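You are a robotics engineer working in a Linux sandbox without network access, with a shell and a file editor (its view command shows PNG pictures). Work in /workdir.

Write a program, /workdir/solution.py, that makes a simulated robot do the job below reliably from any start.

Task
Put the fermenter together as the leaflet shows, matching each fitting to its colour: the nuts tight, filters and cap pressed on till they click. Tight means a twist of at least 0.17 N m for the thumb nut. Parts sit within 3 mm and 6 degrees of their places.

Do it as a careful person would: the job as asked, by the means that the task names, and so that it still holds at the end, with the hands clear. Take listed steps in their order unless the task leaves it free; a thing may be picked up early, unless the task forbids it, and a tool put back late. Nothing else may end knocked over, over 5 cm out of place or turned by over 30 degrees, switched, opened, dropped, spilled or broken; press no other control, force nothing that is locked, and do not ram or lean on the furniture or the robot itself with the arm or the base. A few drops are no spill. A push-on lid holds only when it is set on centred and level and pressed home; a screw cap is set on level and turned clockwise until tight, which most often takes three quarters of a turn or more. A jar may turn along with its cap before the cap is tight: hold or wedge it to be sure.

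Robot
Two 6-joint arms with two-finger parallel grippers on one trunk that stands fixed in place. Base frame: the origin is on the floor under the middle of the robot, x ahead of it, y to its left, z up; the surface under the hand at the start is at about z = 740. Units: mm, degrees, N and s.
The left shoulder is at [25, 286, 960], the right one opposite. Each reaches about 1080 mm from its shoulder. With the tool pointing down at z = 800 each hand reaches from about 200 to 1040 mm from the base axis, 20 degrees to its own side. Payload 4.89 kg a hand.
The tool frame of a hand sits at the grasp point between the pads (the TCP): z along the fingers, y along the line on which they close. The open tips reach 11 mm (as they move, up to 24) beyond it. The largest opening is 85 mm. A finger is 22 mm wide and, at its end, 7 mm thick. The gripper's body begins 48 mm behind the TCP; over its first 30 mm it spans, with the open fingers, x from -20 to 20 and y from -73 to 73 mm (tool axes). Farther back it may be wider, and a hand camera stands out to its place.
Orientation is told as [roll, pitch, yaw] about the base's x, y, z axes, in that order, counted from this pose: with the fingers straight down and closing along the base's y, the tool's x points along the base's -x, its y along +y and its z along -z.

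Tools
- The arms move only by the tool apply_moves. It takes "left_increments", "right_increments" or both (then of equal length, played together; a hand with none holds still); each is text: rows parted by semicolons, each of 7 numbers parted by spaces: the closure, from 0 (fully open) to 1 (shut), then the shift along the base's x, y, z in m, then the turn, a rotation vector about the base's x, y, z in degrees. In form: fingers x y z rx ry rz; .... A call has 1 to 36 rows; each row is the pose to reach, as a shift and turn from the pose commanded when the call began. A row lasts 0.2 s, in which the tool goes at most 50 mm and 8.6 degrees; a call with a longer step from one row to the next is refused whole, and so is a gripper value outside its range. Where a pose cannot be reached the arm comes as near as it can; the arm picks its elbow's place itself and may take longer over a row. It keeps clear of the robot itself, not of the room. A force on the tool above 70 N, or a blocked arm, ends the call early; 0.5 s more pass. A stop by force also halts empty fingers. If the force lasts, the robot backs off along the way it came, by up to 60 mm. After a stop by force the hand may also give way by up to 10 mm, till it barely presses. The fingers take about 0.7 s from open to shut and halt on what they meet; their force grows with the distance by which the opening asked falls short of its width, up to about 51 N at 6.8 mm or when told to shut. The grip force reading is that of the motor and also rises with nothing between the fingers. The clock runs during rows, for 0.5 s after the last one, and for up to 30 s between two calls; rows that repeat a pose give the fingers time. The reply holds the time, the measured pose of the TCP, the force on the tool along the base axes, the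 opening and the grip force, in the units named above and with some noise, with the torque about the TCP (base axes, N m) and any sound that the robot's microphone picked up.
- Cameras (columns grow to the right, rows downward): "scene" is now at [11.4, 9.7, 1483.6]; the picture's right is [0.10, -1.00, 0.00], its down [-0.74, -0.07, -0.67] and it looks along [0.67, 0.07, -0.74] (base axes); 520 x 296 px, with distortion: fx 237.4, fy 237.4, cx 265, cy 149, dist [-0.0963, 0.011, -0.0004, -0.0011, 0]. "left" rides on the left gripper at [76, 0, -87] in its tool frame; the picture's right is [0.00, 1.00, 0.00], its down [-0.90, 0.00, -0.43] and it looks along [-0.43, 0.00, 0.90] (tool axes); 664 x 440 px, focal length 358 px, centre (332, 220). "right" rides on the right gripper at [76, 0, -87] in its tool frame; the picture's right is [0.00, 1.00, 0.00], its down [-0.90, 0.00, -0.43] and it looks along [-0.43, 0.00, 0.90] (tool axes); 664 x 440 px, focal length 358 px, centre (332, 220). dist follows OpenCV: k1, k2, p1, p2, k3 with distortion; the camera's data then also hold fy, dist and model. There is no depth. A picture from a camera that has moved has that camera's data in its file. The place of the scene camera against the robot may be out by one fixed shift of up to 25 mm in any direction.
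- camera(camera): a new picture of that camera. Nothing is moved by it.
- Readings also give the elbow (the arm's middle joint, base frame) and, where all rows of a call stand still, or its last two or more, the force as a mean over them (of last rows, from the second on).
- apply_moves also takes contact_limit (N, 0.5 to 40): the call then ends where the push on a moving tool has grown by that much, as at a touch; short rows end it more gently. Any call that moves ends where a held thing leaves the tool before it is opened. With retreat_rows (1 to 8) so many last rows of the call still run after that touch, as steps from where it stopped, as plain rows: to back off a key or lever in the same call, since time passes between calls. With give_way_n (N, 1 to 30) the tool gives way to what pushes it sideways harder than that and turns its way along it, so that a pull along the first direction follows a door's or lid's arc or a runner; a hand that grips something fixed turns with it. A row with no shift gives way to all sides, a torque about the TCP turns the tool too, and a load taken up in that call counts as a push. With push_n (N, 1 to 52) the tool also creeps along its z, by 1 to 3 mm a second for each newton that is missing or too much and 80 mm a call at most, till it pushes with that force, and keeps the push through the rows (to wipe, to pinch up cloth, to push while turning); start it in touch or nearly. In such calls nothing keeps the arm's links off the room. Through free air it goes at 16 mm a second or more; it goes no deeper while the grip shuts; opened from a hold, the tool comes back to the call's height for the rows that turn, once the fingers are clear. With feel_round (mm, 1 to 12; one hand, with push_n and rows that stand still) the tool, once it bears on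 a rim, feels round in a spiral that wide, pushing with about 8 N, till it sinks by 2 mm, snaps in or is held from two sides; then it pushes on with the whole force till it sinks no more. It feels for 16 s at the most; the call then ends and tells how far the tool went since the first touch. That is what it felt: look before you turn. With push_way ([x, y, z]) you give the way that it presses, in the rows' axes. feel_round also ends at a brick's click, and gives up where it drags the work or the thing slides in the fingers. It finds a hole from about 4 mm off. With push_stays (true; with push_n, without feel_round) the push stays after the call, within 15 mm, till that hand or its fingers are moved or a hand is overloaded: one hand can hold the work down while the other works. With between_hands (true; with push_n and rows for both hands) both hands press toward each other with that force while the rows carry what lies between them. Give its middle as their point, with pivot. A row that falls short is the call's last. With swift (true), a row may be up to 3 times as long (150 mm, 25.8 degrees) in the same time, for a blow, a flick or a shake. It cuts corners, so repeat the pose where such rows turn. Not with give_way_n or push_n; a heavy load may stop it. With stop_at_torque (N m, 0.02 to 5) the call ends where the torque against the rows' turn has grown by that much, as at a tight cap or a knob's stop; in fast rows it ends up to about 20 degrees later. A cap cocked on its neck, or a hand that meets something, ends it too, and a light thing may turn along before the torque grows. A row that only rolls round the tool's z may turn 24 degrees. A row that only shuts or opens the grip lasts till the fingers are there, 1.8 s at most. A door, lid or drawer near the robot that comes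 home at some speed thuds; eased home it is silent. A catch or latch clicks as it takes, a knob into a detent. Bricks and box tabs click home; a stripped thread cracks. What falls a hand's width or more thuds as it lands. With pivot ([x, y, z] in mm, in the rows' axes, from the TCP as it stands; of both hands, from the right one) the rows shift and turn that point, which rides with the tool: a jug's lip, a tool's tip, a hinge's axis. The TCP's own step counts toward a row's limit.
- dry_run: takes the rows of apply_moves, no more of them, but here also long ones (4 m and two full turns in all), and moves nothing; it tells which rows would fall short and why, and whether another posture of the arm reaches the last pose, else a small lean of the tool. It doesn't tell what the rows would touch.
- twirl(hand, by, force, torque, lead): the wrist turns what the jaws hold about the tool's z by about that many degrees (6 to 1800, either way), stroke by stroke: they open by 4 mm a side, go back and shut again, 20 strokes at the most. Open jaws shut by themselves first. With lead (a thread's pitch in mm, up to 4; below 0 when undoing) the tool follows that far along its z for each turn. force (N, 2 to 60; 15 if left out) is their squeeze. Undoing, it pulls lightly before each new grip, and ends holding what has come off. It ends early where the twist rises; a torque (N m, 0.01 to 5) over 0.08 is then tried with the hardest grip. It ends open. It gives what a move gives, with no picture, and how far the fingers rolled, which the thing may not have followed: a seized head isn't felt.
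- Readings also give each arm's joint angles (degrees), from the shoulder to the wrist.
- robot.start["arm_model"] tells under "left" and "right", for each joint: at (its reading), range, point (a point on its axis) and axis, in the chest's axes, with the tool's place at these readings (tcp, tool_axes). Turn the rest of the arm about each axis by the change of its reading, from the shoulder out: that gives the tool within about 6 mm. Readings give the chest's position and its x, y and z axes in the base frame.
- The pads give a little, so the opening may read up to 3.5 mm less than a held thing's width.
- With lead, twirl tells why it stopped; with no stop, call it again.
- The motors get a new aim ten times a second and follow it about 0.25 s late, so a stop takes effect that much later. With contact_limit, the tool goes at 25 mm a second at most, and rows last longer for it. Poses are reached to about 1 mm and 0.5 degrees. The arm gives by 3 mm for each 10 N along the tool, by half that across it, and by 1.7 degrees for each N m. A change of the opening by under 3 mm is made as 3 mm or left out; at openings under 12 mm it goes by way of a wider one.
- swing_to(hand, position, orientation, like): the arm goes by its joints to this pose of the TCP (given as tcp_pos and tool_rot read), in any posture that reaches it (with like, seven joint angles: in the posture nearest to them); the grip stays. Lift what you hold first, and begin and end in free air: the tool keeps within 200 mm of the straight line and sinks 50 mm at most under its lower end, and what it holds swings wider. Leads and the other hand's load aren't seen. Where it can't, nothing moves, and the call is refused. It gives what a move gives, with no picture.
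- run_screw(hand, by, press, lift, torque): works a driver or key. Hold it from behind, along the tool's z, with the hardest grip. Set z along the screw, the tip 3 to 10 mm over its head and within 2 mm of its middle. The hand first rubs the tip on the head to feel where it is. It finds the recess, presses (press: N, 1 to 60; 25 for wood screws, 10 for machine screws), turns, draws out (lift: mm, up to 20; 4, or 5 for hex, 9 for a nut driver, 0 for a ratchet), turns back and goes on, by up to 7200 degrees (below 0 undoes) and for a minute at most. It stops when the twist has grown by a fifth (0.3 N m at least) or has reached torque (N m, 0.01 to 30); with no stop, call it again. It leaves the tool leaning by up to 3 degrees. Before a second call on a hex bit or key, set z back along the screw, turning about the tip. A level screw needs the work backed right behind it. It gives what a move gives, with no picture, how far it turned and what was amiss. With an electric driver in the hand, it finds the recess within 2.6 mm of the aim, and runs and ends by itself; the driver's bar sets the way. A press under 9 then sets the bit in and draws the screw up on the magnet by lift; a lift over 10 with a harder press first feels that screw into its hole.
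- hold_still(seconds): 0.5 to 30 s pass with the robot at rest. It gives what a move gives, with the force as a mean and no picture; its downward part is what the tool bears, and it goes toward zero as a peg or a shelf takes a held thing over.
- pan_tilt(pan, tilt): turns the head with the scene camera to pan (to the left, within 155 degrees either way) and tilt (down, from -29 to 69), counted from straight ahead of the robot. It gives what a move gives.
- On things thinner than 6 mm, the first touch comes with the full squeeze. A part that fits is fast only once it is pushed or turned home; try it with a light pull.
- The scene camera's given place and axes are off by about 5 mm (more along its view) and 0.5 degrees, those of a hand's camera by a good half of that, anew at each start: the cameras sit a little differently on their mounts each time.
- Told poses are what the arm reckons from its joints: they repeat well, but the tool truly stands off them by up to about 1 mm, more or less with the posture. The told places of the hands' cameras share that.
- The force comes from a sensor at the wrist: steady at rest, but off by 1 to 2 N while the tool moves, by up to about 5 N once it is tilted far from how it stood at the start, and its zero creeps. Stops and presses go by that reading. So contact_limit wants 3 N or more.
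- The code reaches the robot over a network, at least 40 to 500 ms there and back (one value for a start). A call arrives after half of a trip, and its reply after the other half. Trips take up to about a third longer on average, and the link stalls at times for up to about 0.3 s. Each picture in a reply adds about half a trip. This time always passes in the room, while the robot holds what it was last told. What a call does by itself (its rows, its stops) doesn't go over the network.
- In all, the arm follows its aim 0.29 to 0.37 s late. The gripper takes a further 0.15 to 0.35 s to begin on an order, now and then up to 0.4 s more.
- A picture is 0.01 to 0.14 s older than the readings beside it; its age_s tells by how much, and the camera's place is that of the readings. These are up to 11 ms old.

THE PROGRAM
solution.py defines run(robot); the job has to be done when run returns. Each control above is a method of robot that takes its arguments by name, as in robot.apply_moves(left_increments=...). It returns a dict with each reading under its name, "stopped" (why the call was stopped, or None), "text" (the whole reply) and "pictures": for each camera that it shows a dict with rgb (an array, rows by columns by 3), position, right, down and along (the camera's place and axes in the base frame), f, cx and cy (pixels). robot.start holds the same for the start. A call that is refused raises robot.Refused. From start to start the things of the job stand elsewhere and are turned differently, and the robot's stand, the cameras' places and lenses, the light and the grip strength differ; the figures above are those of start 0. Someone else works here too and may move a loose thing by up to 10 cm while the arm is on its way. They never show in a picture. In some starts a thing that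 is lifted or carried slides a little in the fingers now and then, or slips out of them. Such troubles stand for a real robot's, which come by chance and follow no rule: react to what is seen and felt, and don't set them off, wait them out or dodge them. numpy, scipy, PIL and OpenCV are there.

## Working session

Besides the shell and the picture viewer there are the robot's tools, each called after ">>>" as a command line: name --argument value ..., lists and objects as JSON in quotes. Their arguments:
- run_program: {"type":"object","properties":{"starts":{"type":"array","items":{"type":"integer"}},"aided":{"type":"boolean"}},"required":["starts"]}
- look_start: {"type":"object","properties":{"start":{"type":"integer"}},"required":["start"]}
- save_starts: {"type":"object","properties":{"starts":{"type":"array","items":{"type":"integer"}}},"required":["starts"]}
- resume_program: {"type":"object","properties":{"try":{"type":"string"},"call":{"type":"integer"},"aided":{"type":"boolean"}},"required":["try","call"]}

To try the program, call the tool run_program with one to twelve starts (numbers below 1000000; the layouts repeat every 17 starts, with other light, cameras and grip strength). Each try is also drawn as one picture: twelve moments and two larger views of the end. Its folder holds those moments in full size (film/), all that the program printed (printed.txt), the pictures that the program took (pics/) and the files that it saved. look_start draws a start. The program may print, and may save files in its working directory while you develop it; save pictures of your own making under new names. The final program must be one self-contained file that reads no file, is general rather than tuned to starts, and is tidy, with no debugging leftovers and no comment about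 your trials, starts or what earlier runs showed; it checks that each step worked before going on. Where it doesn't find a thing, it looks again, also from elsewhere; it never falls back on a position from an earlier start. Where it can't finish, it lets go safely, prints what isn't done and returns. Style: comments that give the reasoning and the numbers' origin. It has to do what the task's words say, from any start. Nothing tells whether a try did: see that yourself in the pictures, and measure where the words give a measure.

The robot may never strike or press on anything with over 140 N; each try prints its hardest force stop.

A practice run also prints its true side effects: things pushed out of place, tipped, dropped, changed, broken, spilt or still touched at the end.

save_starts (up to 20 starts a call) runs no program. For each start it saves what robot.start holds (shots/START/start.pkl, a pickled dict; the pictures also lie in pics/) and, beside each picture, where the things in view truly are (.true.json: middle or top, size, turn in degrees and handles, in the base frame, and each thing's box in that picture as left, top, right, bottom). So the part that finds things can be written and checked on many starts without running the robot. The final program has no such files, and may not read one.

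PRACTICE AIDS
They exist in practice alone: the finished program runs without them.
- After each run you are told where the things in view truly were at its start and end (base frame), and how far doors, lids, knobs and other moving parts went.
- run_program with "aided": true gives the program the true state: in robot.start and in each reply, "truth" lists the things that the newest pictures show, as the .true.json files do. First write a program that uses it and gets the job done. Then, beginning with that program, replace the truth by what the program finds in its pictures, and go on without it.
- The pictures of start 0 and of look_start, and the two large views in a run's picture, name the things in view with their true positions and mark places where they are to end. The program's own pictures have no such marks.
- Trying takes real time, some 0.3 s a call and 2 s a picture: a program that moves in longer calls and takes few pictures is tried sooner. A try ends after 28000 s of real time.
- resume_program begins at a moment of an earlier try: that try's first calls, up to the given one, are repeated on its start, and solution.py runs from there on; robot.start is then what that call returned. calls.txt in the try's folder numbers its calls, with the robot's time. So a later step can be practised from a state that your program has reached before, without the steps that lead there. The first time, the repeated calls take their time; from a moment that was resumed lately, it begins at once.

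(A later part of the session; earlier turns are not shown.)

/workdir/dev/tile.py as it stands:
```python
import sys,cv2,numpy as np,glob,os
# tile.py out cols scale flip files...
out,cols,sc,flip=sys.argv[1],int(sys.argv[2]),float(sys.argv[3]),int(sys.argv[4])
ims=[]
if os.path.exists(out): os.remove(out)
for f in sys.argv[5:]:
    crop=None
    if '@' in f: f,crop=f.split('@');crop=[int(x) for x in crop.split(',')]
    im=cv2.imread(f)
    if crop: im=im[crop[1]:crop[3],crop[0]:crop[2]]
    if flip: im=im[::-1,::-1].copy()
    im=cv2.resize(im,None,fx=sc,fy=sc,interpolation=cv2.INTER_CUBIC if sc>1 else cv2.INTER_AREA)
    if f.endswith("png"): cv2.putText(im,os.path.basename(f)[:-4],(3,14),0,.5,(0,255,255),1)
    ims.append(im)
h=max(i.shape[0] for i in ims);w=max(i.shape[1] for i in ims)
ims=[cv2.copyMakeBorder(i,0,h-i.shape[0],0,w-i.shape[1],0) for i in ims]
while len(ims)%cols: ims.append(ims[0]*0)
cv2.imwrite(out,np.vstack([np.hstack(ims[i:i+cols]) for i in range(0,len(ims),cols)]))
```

View /workdir/v/a.png

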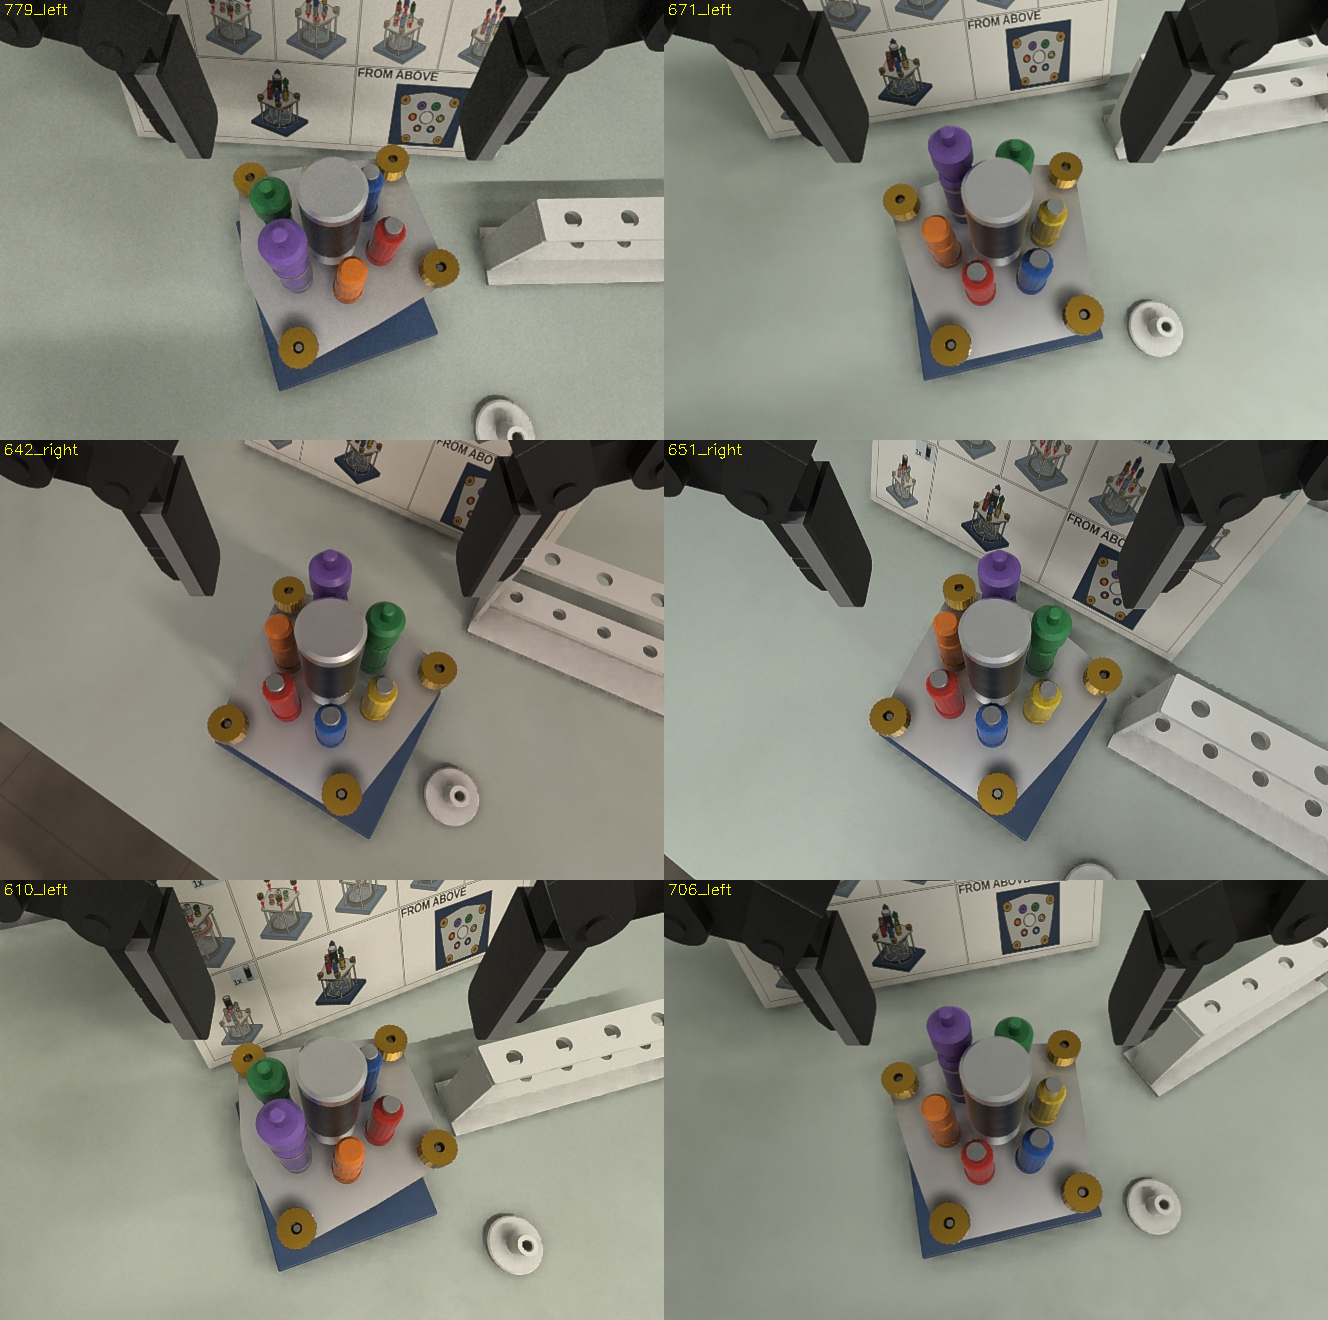

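View /workdir/v/b.png

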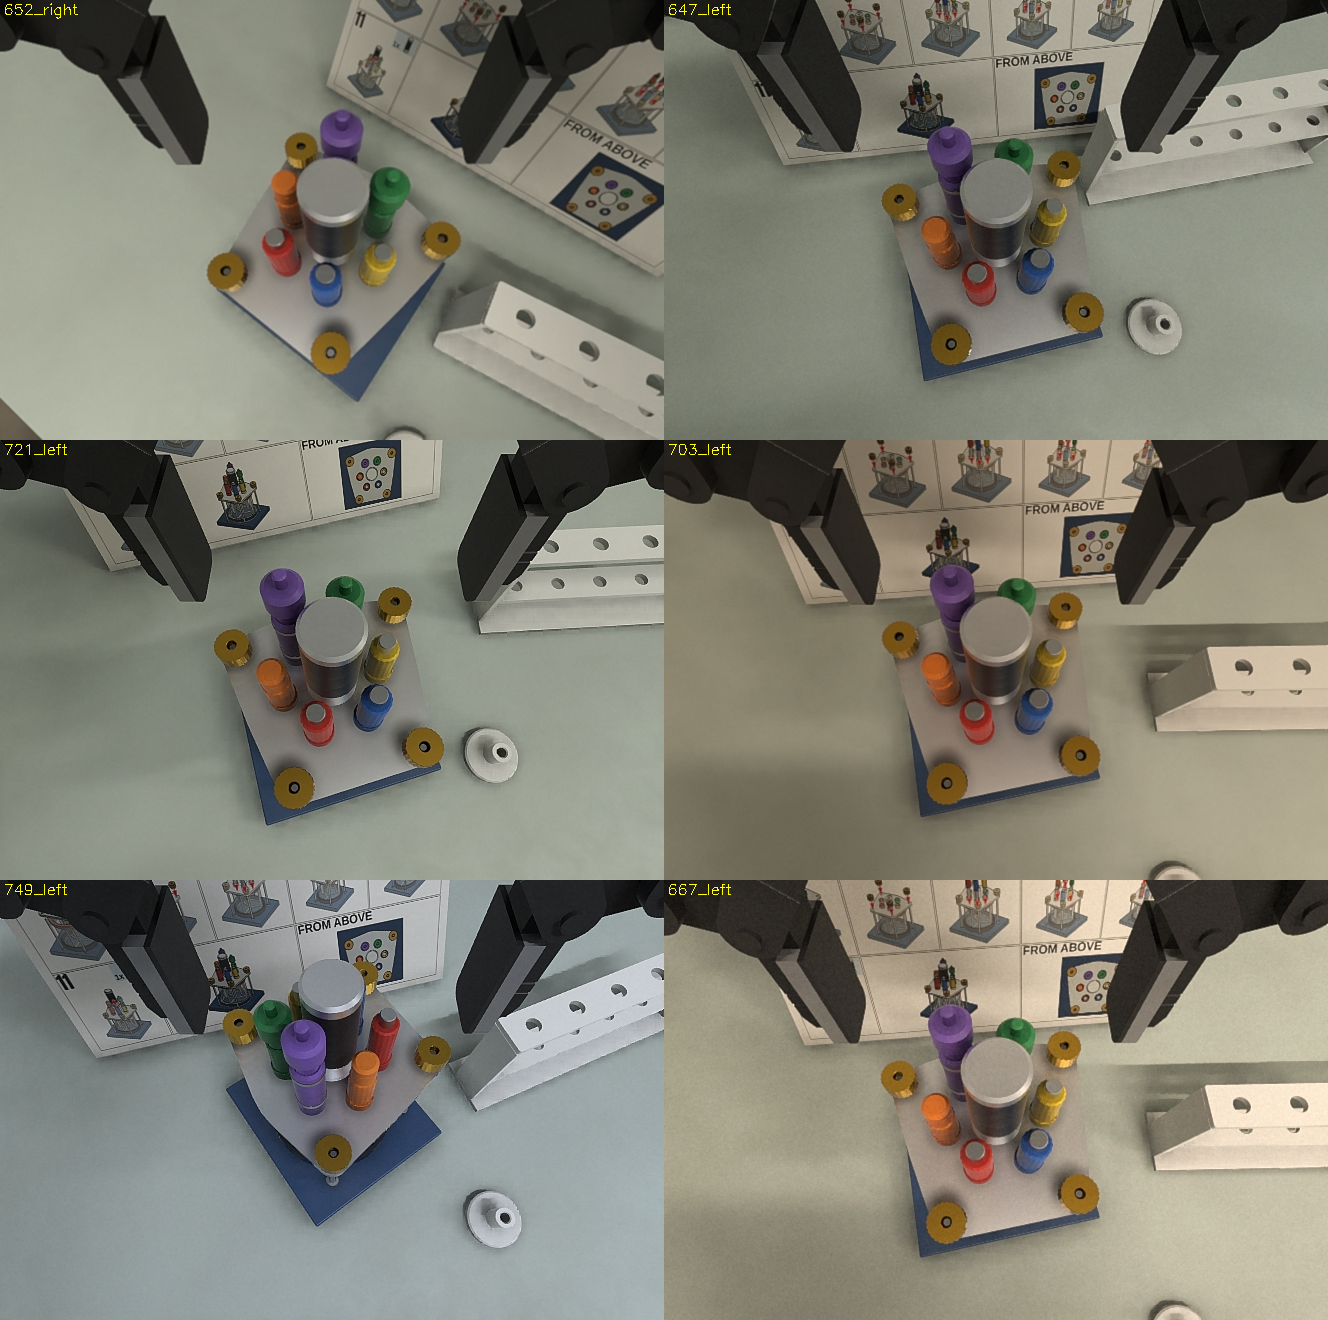

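```bash
cd /workdir && grep -n -i "holder" solution.py | head; for s in 2017 2027; do echo == $s; ls runs/028_start$s/pics/*.png | sort -V | xargs -n1 basename | tr '\n' ' '; echo; grep -n -i -E "thud|click|crack" runs/028_start$s/calls.txt | head -20; done; head -5 runs/028_start2017/calls.txt; grep -c . runs/028_start2017/calls.txt
```

```text
379:    "holder": Kind(Shape(3).turned([(26, 0), (26, 6)]).turned([(9, 6), (9, 29.5)], bore=4.3)
1419:        missing = self.spot(["leaflet", "holder"] + [step.part for step in STEPS], views, go_near=False)
== 2017
000_left.png 000_right.png 000_scene.png 005_left.png 007_right.png 010_left.png 013_left.png 015_left.png 018_left.png 020_left.png 023_left.png 025_left.png 029_right.png 032_right.png 035_right.png 038_right.png 043_left.png 045_left.png 049_left.png 051_left.png 054_left.png 056_left.png 062_left.png 067_left.png 074_left.png 076_left.png 079_left.png 085_left.png 091_left.png 093_left.png 097_right.png 099_right.png 107_right.png 113_right.png 116_left.png 119_left.png 124_left.png 130_left.png 132_left.png 135_left.png 141_left.png 147_left.png 150_left.png 152_left.png 159_left.png 161_left.png 163_left.png 165_left.png 168_left.png 170_left.png 175_left.png 181_left.png 184_left.png 187_left.png 209_left.png 212_left.png 215_left.png 220_left.png 226_left.png 229_left.png 231_left.png 253_left.png 256_left.png 258_left.png 264_left.png 269_left.png 272_left.png 275_left.png 296_left.png 300_left.png 302_left.png 308_left.png 314_right.png 317_right.png 319_right.png 322_right.png 324_right.png 330_right.png 336_right.png 339_left.png 341_left.png 362_left.png 368_left.png 373_left.png 377_left.png 404_left.png 431_left.png 448_left.png 456_left.png 464_left.png 476_left.png 493_left.png 502_left.png 510_left.png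 518_left.png 526_left.png 535_left.png 537_left.png 542_left.png 547_left.png 549_left.png 551_left.png 557_left.png 562_left.png 564_left.png 566_left.png 571_left.png 576_left.png 579_left.png 581_left.png 586_left.png 591_left.png 593_left.png 595_left.png 600_left.png 605_left.png 608_left.png 610_left.png 615_left.png 621_left.png 623_left.png 625_left.png 631_left.png 637_left.png 639_left.png 647_right.png 649_right.png 652_left.png 655_right.png 657_right.png 659_right.png 662_right.png 664_right.png 670_right.png 680_right.png 691_right.png 701_right.png 708_left.png 711_right.png 713_right.png 715_right.png 717_right.png 719_right.png 725_right.png 733_right.png 736_left.png 743_left.png 745_left.png 751_left.png 756_left.png 758_left.png 765_left.png 767_left.png 773_left.png 779_left.png 
== 2027
000_left.png 000_right.png 000_scene.png 005_left.png 007_right.png 010_left.png 012_left.png 015_left.png 017_left.png 020_left.png 024_right.png 028_left.png 032_right.png 035_right.png 038_right.png 040_right.png 043_right.png 046_right.png 048_right.png 051_right.png 053_right.png 057_left.png 060_left.png 062_left.png 065_left.png 071_left.png 075_left.png 081_left.png 084_left.png 086_left.png 092_left.png 098_left.png 100_left.png 102_left.png 105_left.png 112_left.png 118_left.png 120_left.png 122_left.png 128_left.png 133_left.png 135_left.png 138_left.png 143_left.png 149_left.png 151_left.png 153_left.png 159_left.png 165_left.png 168_left.png 170_left.png 193_left.png 196_left.png 198_left.png 204_left.png 209_left.png 212_left.png 214_left.png 236_left.png 240_left.png 242_left.png 249_left.png 253_right.png 255_right.png 257_right.png 260_left.png 262_left.png 268_left.png 273_left.png 276_left.png 278_left.png 300_left.png 304_left.png 306_left.png 311_left.png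 317_right.png 319_right.png 322_right.png 326_left.png 330_left.png 333_right.png 335_right.png 338_right.png 341_left.png 343_left.png 349_left.png 355_left.png 358_left.png 360_left.png 381_left.png 384_left.png 420_left.png 457_left.png 473_left.png 488_left.png 496_left.png 507_left.png 517_left.png 527_left.png 529_left.png 534_left.png 539_left.png 542_right.png 545_right.png 550_right.png 555_right.png 558_left.png 560_left.png 565_left.png 571_left.png 573_left.png 575_left.png 580_left.png 585_left.png 587_left.png 589_left.png 594_left.png 600_left.png 603_right.png 605_right.png 610_right.png 616_right.png 619_left.png 621_left.png 628_left.png 633_left.png 635_left.png 641_left.png 643_left.png 649_left.png 654_left.png 657_left.png 664_left.png 666_left.png 671_left.png 677_right.png 679_right.png 681_right.png 685_left.png 687_left.png 693_left.png 699_left.png 701_left.png 707_left.png 709_left.png 715_left.png 721_left.png 
1 3.1 s apply_moves
2 7.4 s apply_moves
3 9.1 s apply_moves
4 9.7 s camera
5 11.6 s apply_moves
718
```

```bash
cd /workdir && sed -n 1,120p solution.py
```

```text
"""Put the bench fermenter together as its leaflet shows.

Order (leaflet steps 2 to 11): vessel, baffle cage, stirrer, gasket, head plate, four thumb
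nuts, three probes, two pipes and the cooler, cap and two filters, motor.

Every part is handled alike.  Its wire model is fitted to the edges in the hand cameras'
pictures; an arm and a grasp are chosen that reach, and keep clear, at both ends of the way; the
part is measured again between the fingers, set down by feel, and looked at in its place.

Units are mm, degrees and N.  A pose is a 4 x 4 matrix in the base frame.  The parts' sizes are
read off pictures of the kit; those of the hand come from the robot's description.
"""
import itertools
from dataclasses import dataclass, replace
from functools import cached_property, lru_cache

import cv2
import numpy as np
from scipy.spatial.transform import Rotation

UP = np.array([0.0, 0.0, 1.0])
FINGERS_DOWN = np.diag([-1.0, 1.0, -1.0])       # the tool's axes at orientation [0, 0, 0]


class Setback(Exception):
    """A step did not work out; the message says what was seen or felt."""


# ---------------------------------------------------------------------------------- geometry

def pose_at(place=(0, 0, 0), axes=None):
    pose = np.eye(4)
    pose[:3, 3] = place
    if axes is not None:
        pose[:3, :3] = axes
    return pose


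def turn(yaw=0.0, pitch=0.0, roll=0.0):
    return Rotation.from_euler("xyz", [roll, pitch, yaw], degrees=True).as_matrix()


def shifted(pose, by):
    return pose_at(pose[:3, 3] + by, pose[:3, :3])


def apply(pose, points):
    return np.asarray(points, float) @ pose[:3, :3].T + pose[:3, 3]


def inverse(pose):
    return pose_at(-pose[:3, 3] @ pose[:3, :3], pose[:3, :3].T)


def nudges(steps):
    """Poses from rows of (shift, rotation vector)."""
    steps = np.atleast_2d(steps)
    poses = np.tile(np.eye(4), (len(steps), 1, 1))
    poses[:, :3, :3] = Rotation.from_rotvec(steps[:, 3:], degrees=True).as_matrix()
    poses[:, :3, 3] = steps[:, :3]
    return poses


def turn_between(start, end):
    return Rotation.from_matrix(end[:3, :3] @ start[:3, :3].T).as_rotvec(degrees=True)


def blend(start, end, share):
    axes = Rotation.from_rotvec(share * turn_between(start, end), degrees=True).as_matrix()
    return pose_at(start[:3, 3] + share * (end - start)[:3, 3], axes @ start[:3, :3])


def distance(first, second):
    return float(np.linalg.norm(first[:3, 3] - second[:3, 3]))


def span(first, second):
    """About how far a hand's outer parts go across from one pose to the other."""
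    return np.hypot(*(second - first)[:2, 3]) + 2 * np.linalg.norm(turn_between(first, second))


def angle(first, second):
    return float(np.degrees(np.arccos(np.clip(first @ second, -1, 1))))


def heading(vector):
    return float(np.degrees(np.arctan2(vector[1], vector[0])))


def polar(radius, bearing, z=0.0):
    return np.array([radius * np.cos(np.radians(bearing)), radius * np.sin(np.radians(bearing)), z])


def wrap(degrees):
    return (degrees + 180) % 360 - 180


def unit(vectors):
    return vectors / np.maximum(np.linalg.norm(vectors, axis=-1, keepdims=True), 1e-9)


def behind_box(points, eye, corners):
    """Which points have the box with these two opposite corners between them and the eye."""
    cuts = (np.array(corners)[:, None] - points) / (eye - points + 1e-9)
    return np.maximum(cuts.min(0).max(1), 0) < np.minimum(cuts.max(0).min(1), 1)


# ------------------------------------------------------------------------------------ shapes

class Shape:
    """A wire model: turned bodies along z, straight edges, and spots of known colour."""

    def __init__(self, spacing, see_through=False):
        self.spacing = spacing          # between the points at which edges are sampled
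        self.see_through = see_through
        self.cones = []                 # x, y, z0, r0, z1, r1, bore
        self.bulk = []                  # more such cones, without edges, around what juts out
        self.blocks = []                # x, y, half length, half width, top; without edges, too
        self.spots = []                 # point, colour
        self.points = np.zeros((0, 3))
```

```bash
cd /workdir && P=runs/028_start; python3 dev/tile.py v/a.png 2 1 1 ${P}2017/pics/324_right.png ${P}2017/pics/336_right.png ${P}2027/pics/343_left.png ${P}2027/pics/355_left.png ${P}2017/pics/535_left.png ${P}2027/pics/527_left.png; ls ${P}2032/pics/*.png | sort -V | xargs -n1 basename | head -75 | tr '\n' ' '; echo; ls ${P}2033/pics/*.png | sort -V | xargs -n1 basename | tail -30 | tr '\n' ' '
```

```text
000_left.png 000_right.png 000_scene.png 005_left.png 007_right.png 010_left.png 012_left.png 015_left.png 017_left.png 020_left.png 022_left.png 025_left.png 029_right.png 031_right.png 035_left.png 038_left.png 041_left.png 043_left.png 046_left.png 048_left.png 051_left.png 053_left.png 062_left.png 064_left.png 067_left.png 069_left.png 072_left.png 074_left.png 080_left.png 087_left.png 090_left.png 092_left.png 098_left.png 104_left.png 106_left.png 109_left.png 111_left.png 116_left.png 124_right.png 126_right.png 128_right.png 132_left.png 134_left.png 141_left.png 145_right.png 147_right.png 149_right.png 153_right.png 155_right.png 162_right.png 168_right.png 170_right.png 173_left.png 175_left.png 181_left.png 186_left.png 190_left.png 192_left.png 198_left.png 204_left.png 206_left.png 208_left.png 215_left.png 220_left.png 224_left.png 226_left.png 248_left.png 251_left.png 253_left.png 259_left.png 264_left.png 267_left.png 269_left.png 291_left.png 294_left.png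 
626_right.png 631_right.png 637_right.png 640_right.png 642_right.png 650_right.png 652_right.png 658_right.png 663_right.png 666_left.png 674_left.png 676_left.png 682_left.png 687_left.png 689_left.png 697_right.png 699_right.png 701_right.png 704_right.png 706_right.png 708_right.png 712_left.png 714_left.png 721_left.png 726_left.png 728_left.png 735_left.png 737_left.png 744_left.png 749_left.png xargs: basename: terminated by signal 13
```

View /workdir/v/a.png

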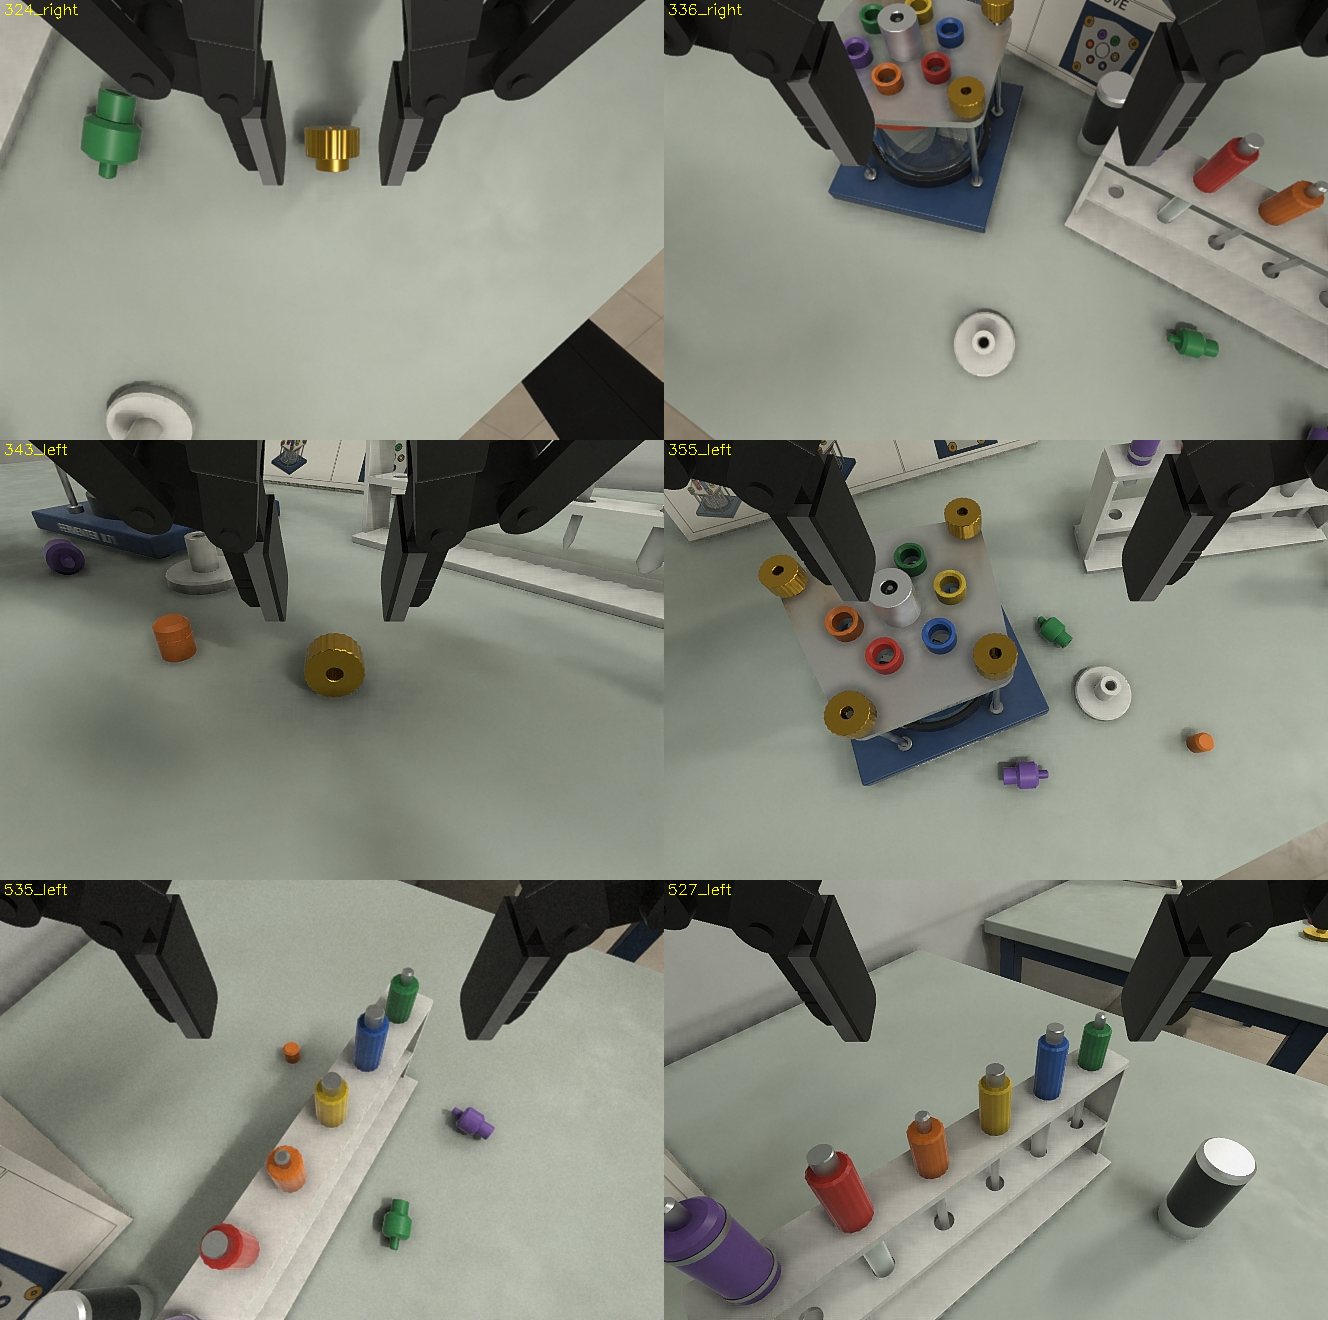

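```bash
cd /workdir && P=runs/028_start; ls ${P}2022/pics/*.png | sort -V | tail -8; python3 dev/tile.py v/a.png 2 1 1 ${P}2032/pics/087_left.png ${P}2032/pics/168_right.png ${P}2032/pics/186_left.png ${P}2017/pics/758_left.png $(ls ${P}2022/pics/*.png | sort -V | tail -5 | head -1) ${P}2033/pics/728_left.png
```

```text
runs/028_start2022/pics/574_left.png
runs/028_start2022/pics/580_left.png
runs/028_start2022/pics/589_left.png
runs/028_start2022/pics/591_left.png
runs/028_start2022/pics/597_left.png
runs/028_start2022/pics/599_left.png
runs/028_start2022/pics/605_left.png
runs/028_start2022/pics/610_left.png
```

View /workdir/v/a.png

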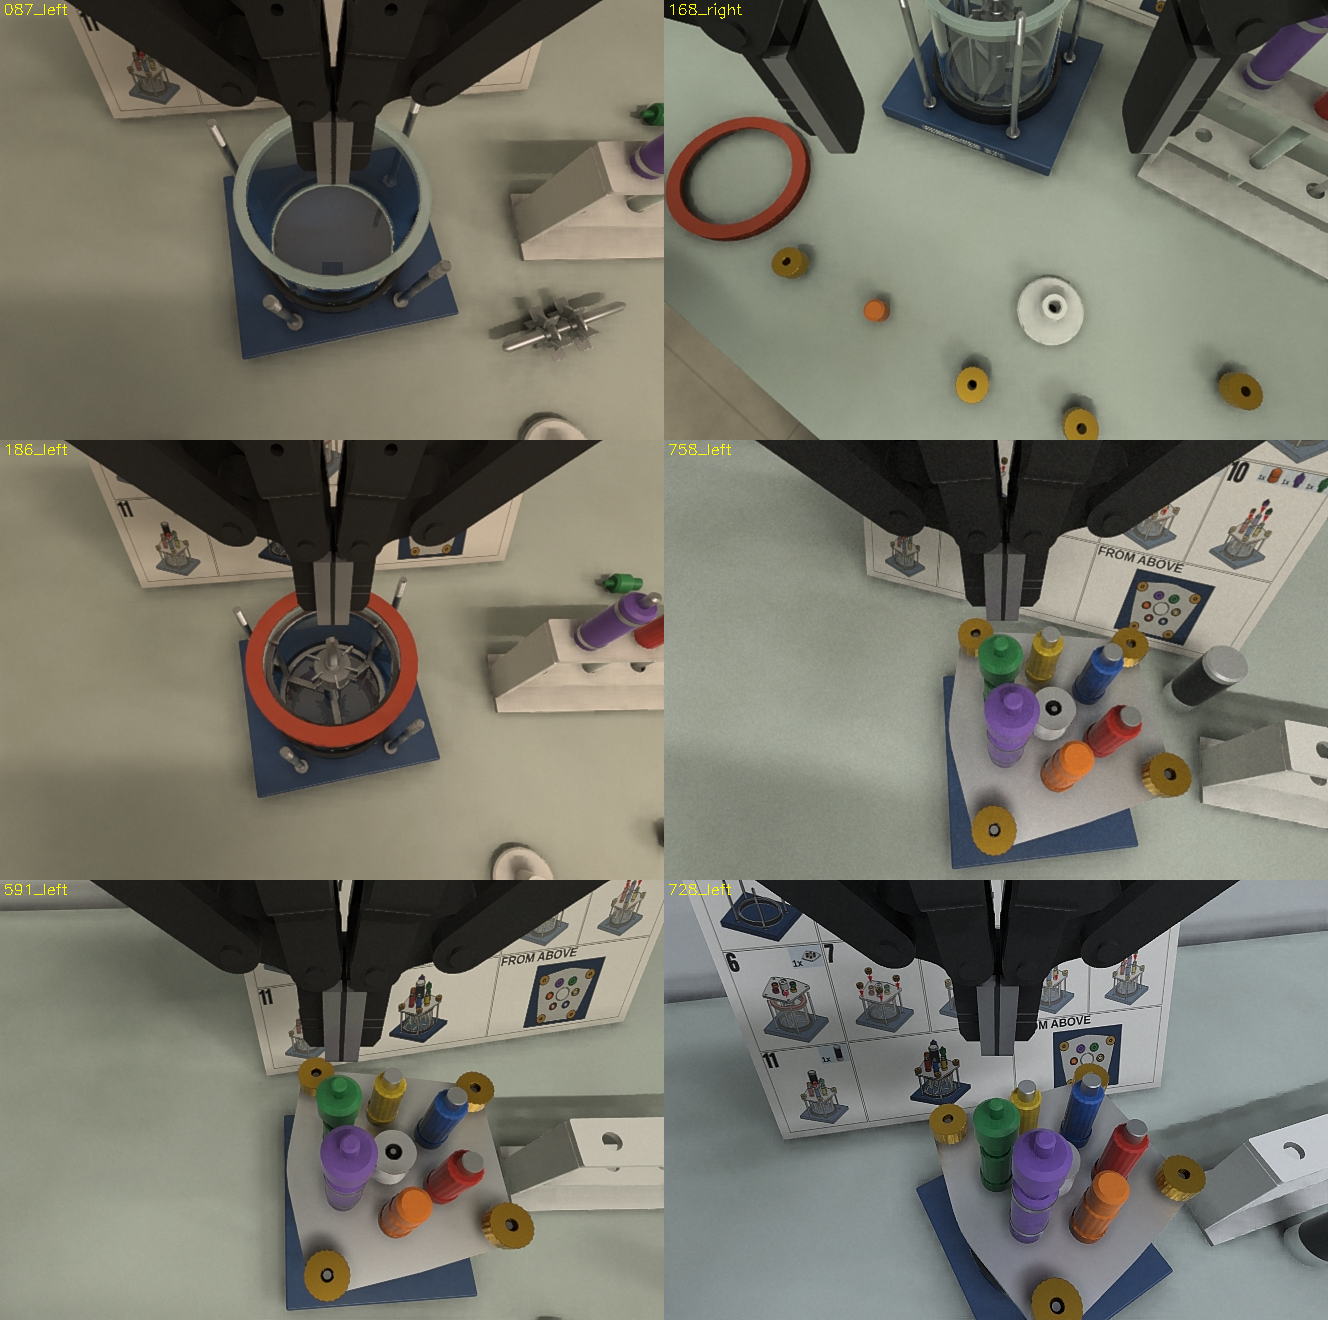

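```bash
cd /workdir && python3 -m py_compile solution.py && grep -n -i -E "open\(|imwrite|pickle|truth|debug|start [0-9]|trial|run 0|print\(" solution.py; grep -n -i -E "click|0\.22|0\.17" solution.py
```

```text
628:        trials = posed(np.vstack([step, step + 0.01 * np.eye(6)[free]]))
629:        misses, *probed = (np.concatenate([view.misses(trial) for view in views]) for trial in trials)
649:    return max(poses, key=lambda trial: Outline(shape, trial, shot, others).scores(trial[None], 1.2, 600)[0])
1390:                    print(f"A view is left out: {setback}.")
1897:                print(f"Trying again: {setback}.")
1913:                print(f"The {arm.side} hand stays where it is: {setback}.")
1923:        print("The fermenter is put together.")
1925:        print(f"Giving up: {setback}.  Not done: {', '.join(step.part for step in to_do)}.")
745:        self.clicked = False                    # whether a click was heard while this arm worked
861:        self.clicked |= any(sound in str(reply.get("heard")) for sound in ("snap", "click"))
1154:    finish: str = "rest"    # or "align", "screw" or "click"
1180:    Step("cap", "sampling pipe", (0, 0, 30), 10, "click"),
1181:    Step("exhaust filter", "exhaust cooler", (0, 0, 52), 10, "click"),
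1182:    Step("air filter", "air pipe", (0, 0, 30), 10, "click"),
1189:SURE, LIKELY, FAINT, ABSENT = 0.62, 0.48, 0.38, 0.22        # scores of a match between a model and a picture
1456:TIGHT = 0.25            # N m: the 0.17 asked for, and four times the reading's noise
1821:        """Press on its top until it clicks: between the pads it would slide at about 25 N."""
1822:        if any(arm.clicked for arm in self.arms):
1835:            if not arm.clicked:
1838:        if not arm.clicked:
1839:            raise Setback(f"the {thing.name} did not click")
1882:        if step.finish == "click":
1903:            arm.clicked, arm.troubles = False, []
```

```bash
cd /workdir && grep -n -B8 -A8 "TIGHT" solution.py | sed -n 18,90p; python3 dev/tile.py v/a.png 1 2 0 runs/028_start2032/pics/000_scene.png
```

```text
--
1529-            degrees = 0 if self._turn(first - stroke, stop_at_torque=0.2) else degrees - stroke
1530-        self.release()
1531-
1532-    def tighten(self):
1533-        """Turn until the nut is tight, by small steps once it bears; returns how far that was."""
1534-        turned, small_steps = 0, 2
1535-        while turned < 360 * THREAD / PITCH:
1536-            zero, twist = self._take(self.start, 0), 0.0
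1537:            while self._yaw > self.end + 1 and twist < TIGHT:
1538-                # The twist grows by up to 0.04 N m a degree, and a fast turn stops 20 degrees late.
1539-                if small_steps:
1540-                    self._turn(max(self.end, self._yaw - 6))
1541-                    twist = self._twist() - zero
1542-                    small_steps = 3 if twist > 0.06 else small_steps - 1
1543-                elif self._turn(self.end, stop_at_torque=0.12):
1544-                    small_steps = 4
1545-            turned += self.start - self._yaw
1546:            if twist >= TIGHT:
1547-                self.release()          # the sensor's zero shifts as the hand turns: read it again
1548:                if twist + zero - self._twist() > TIGHT - 0.03:
1549-                    return turned
1550-        self.release()
1551-        raise Setback("a nut keeps turning without getting tight")
1552-
1553-
1554-# ------------------------------------------------------------------------------------ the job
1555-
1556-ATTEMPTS = 6
```

View /workdir/v/a.png

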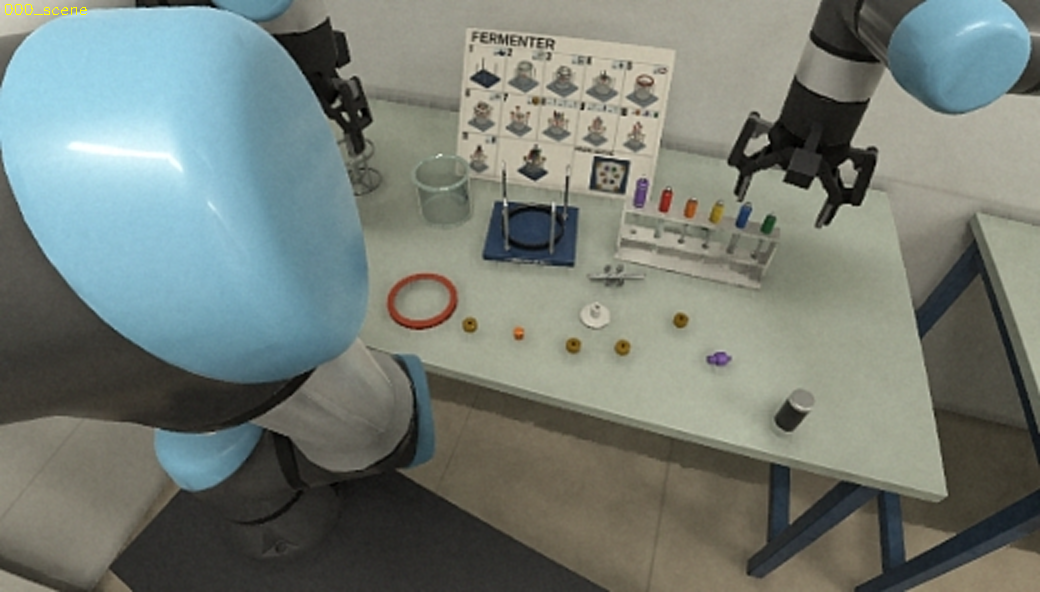

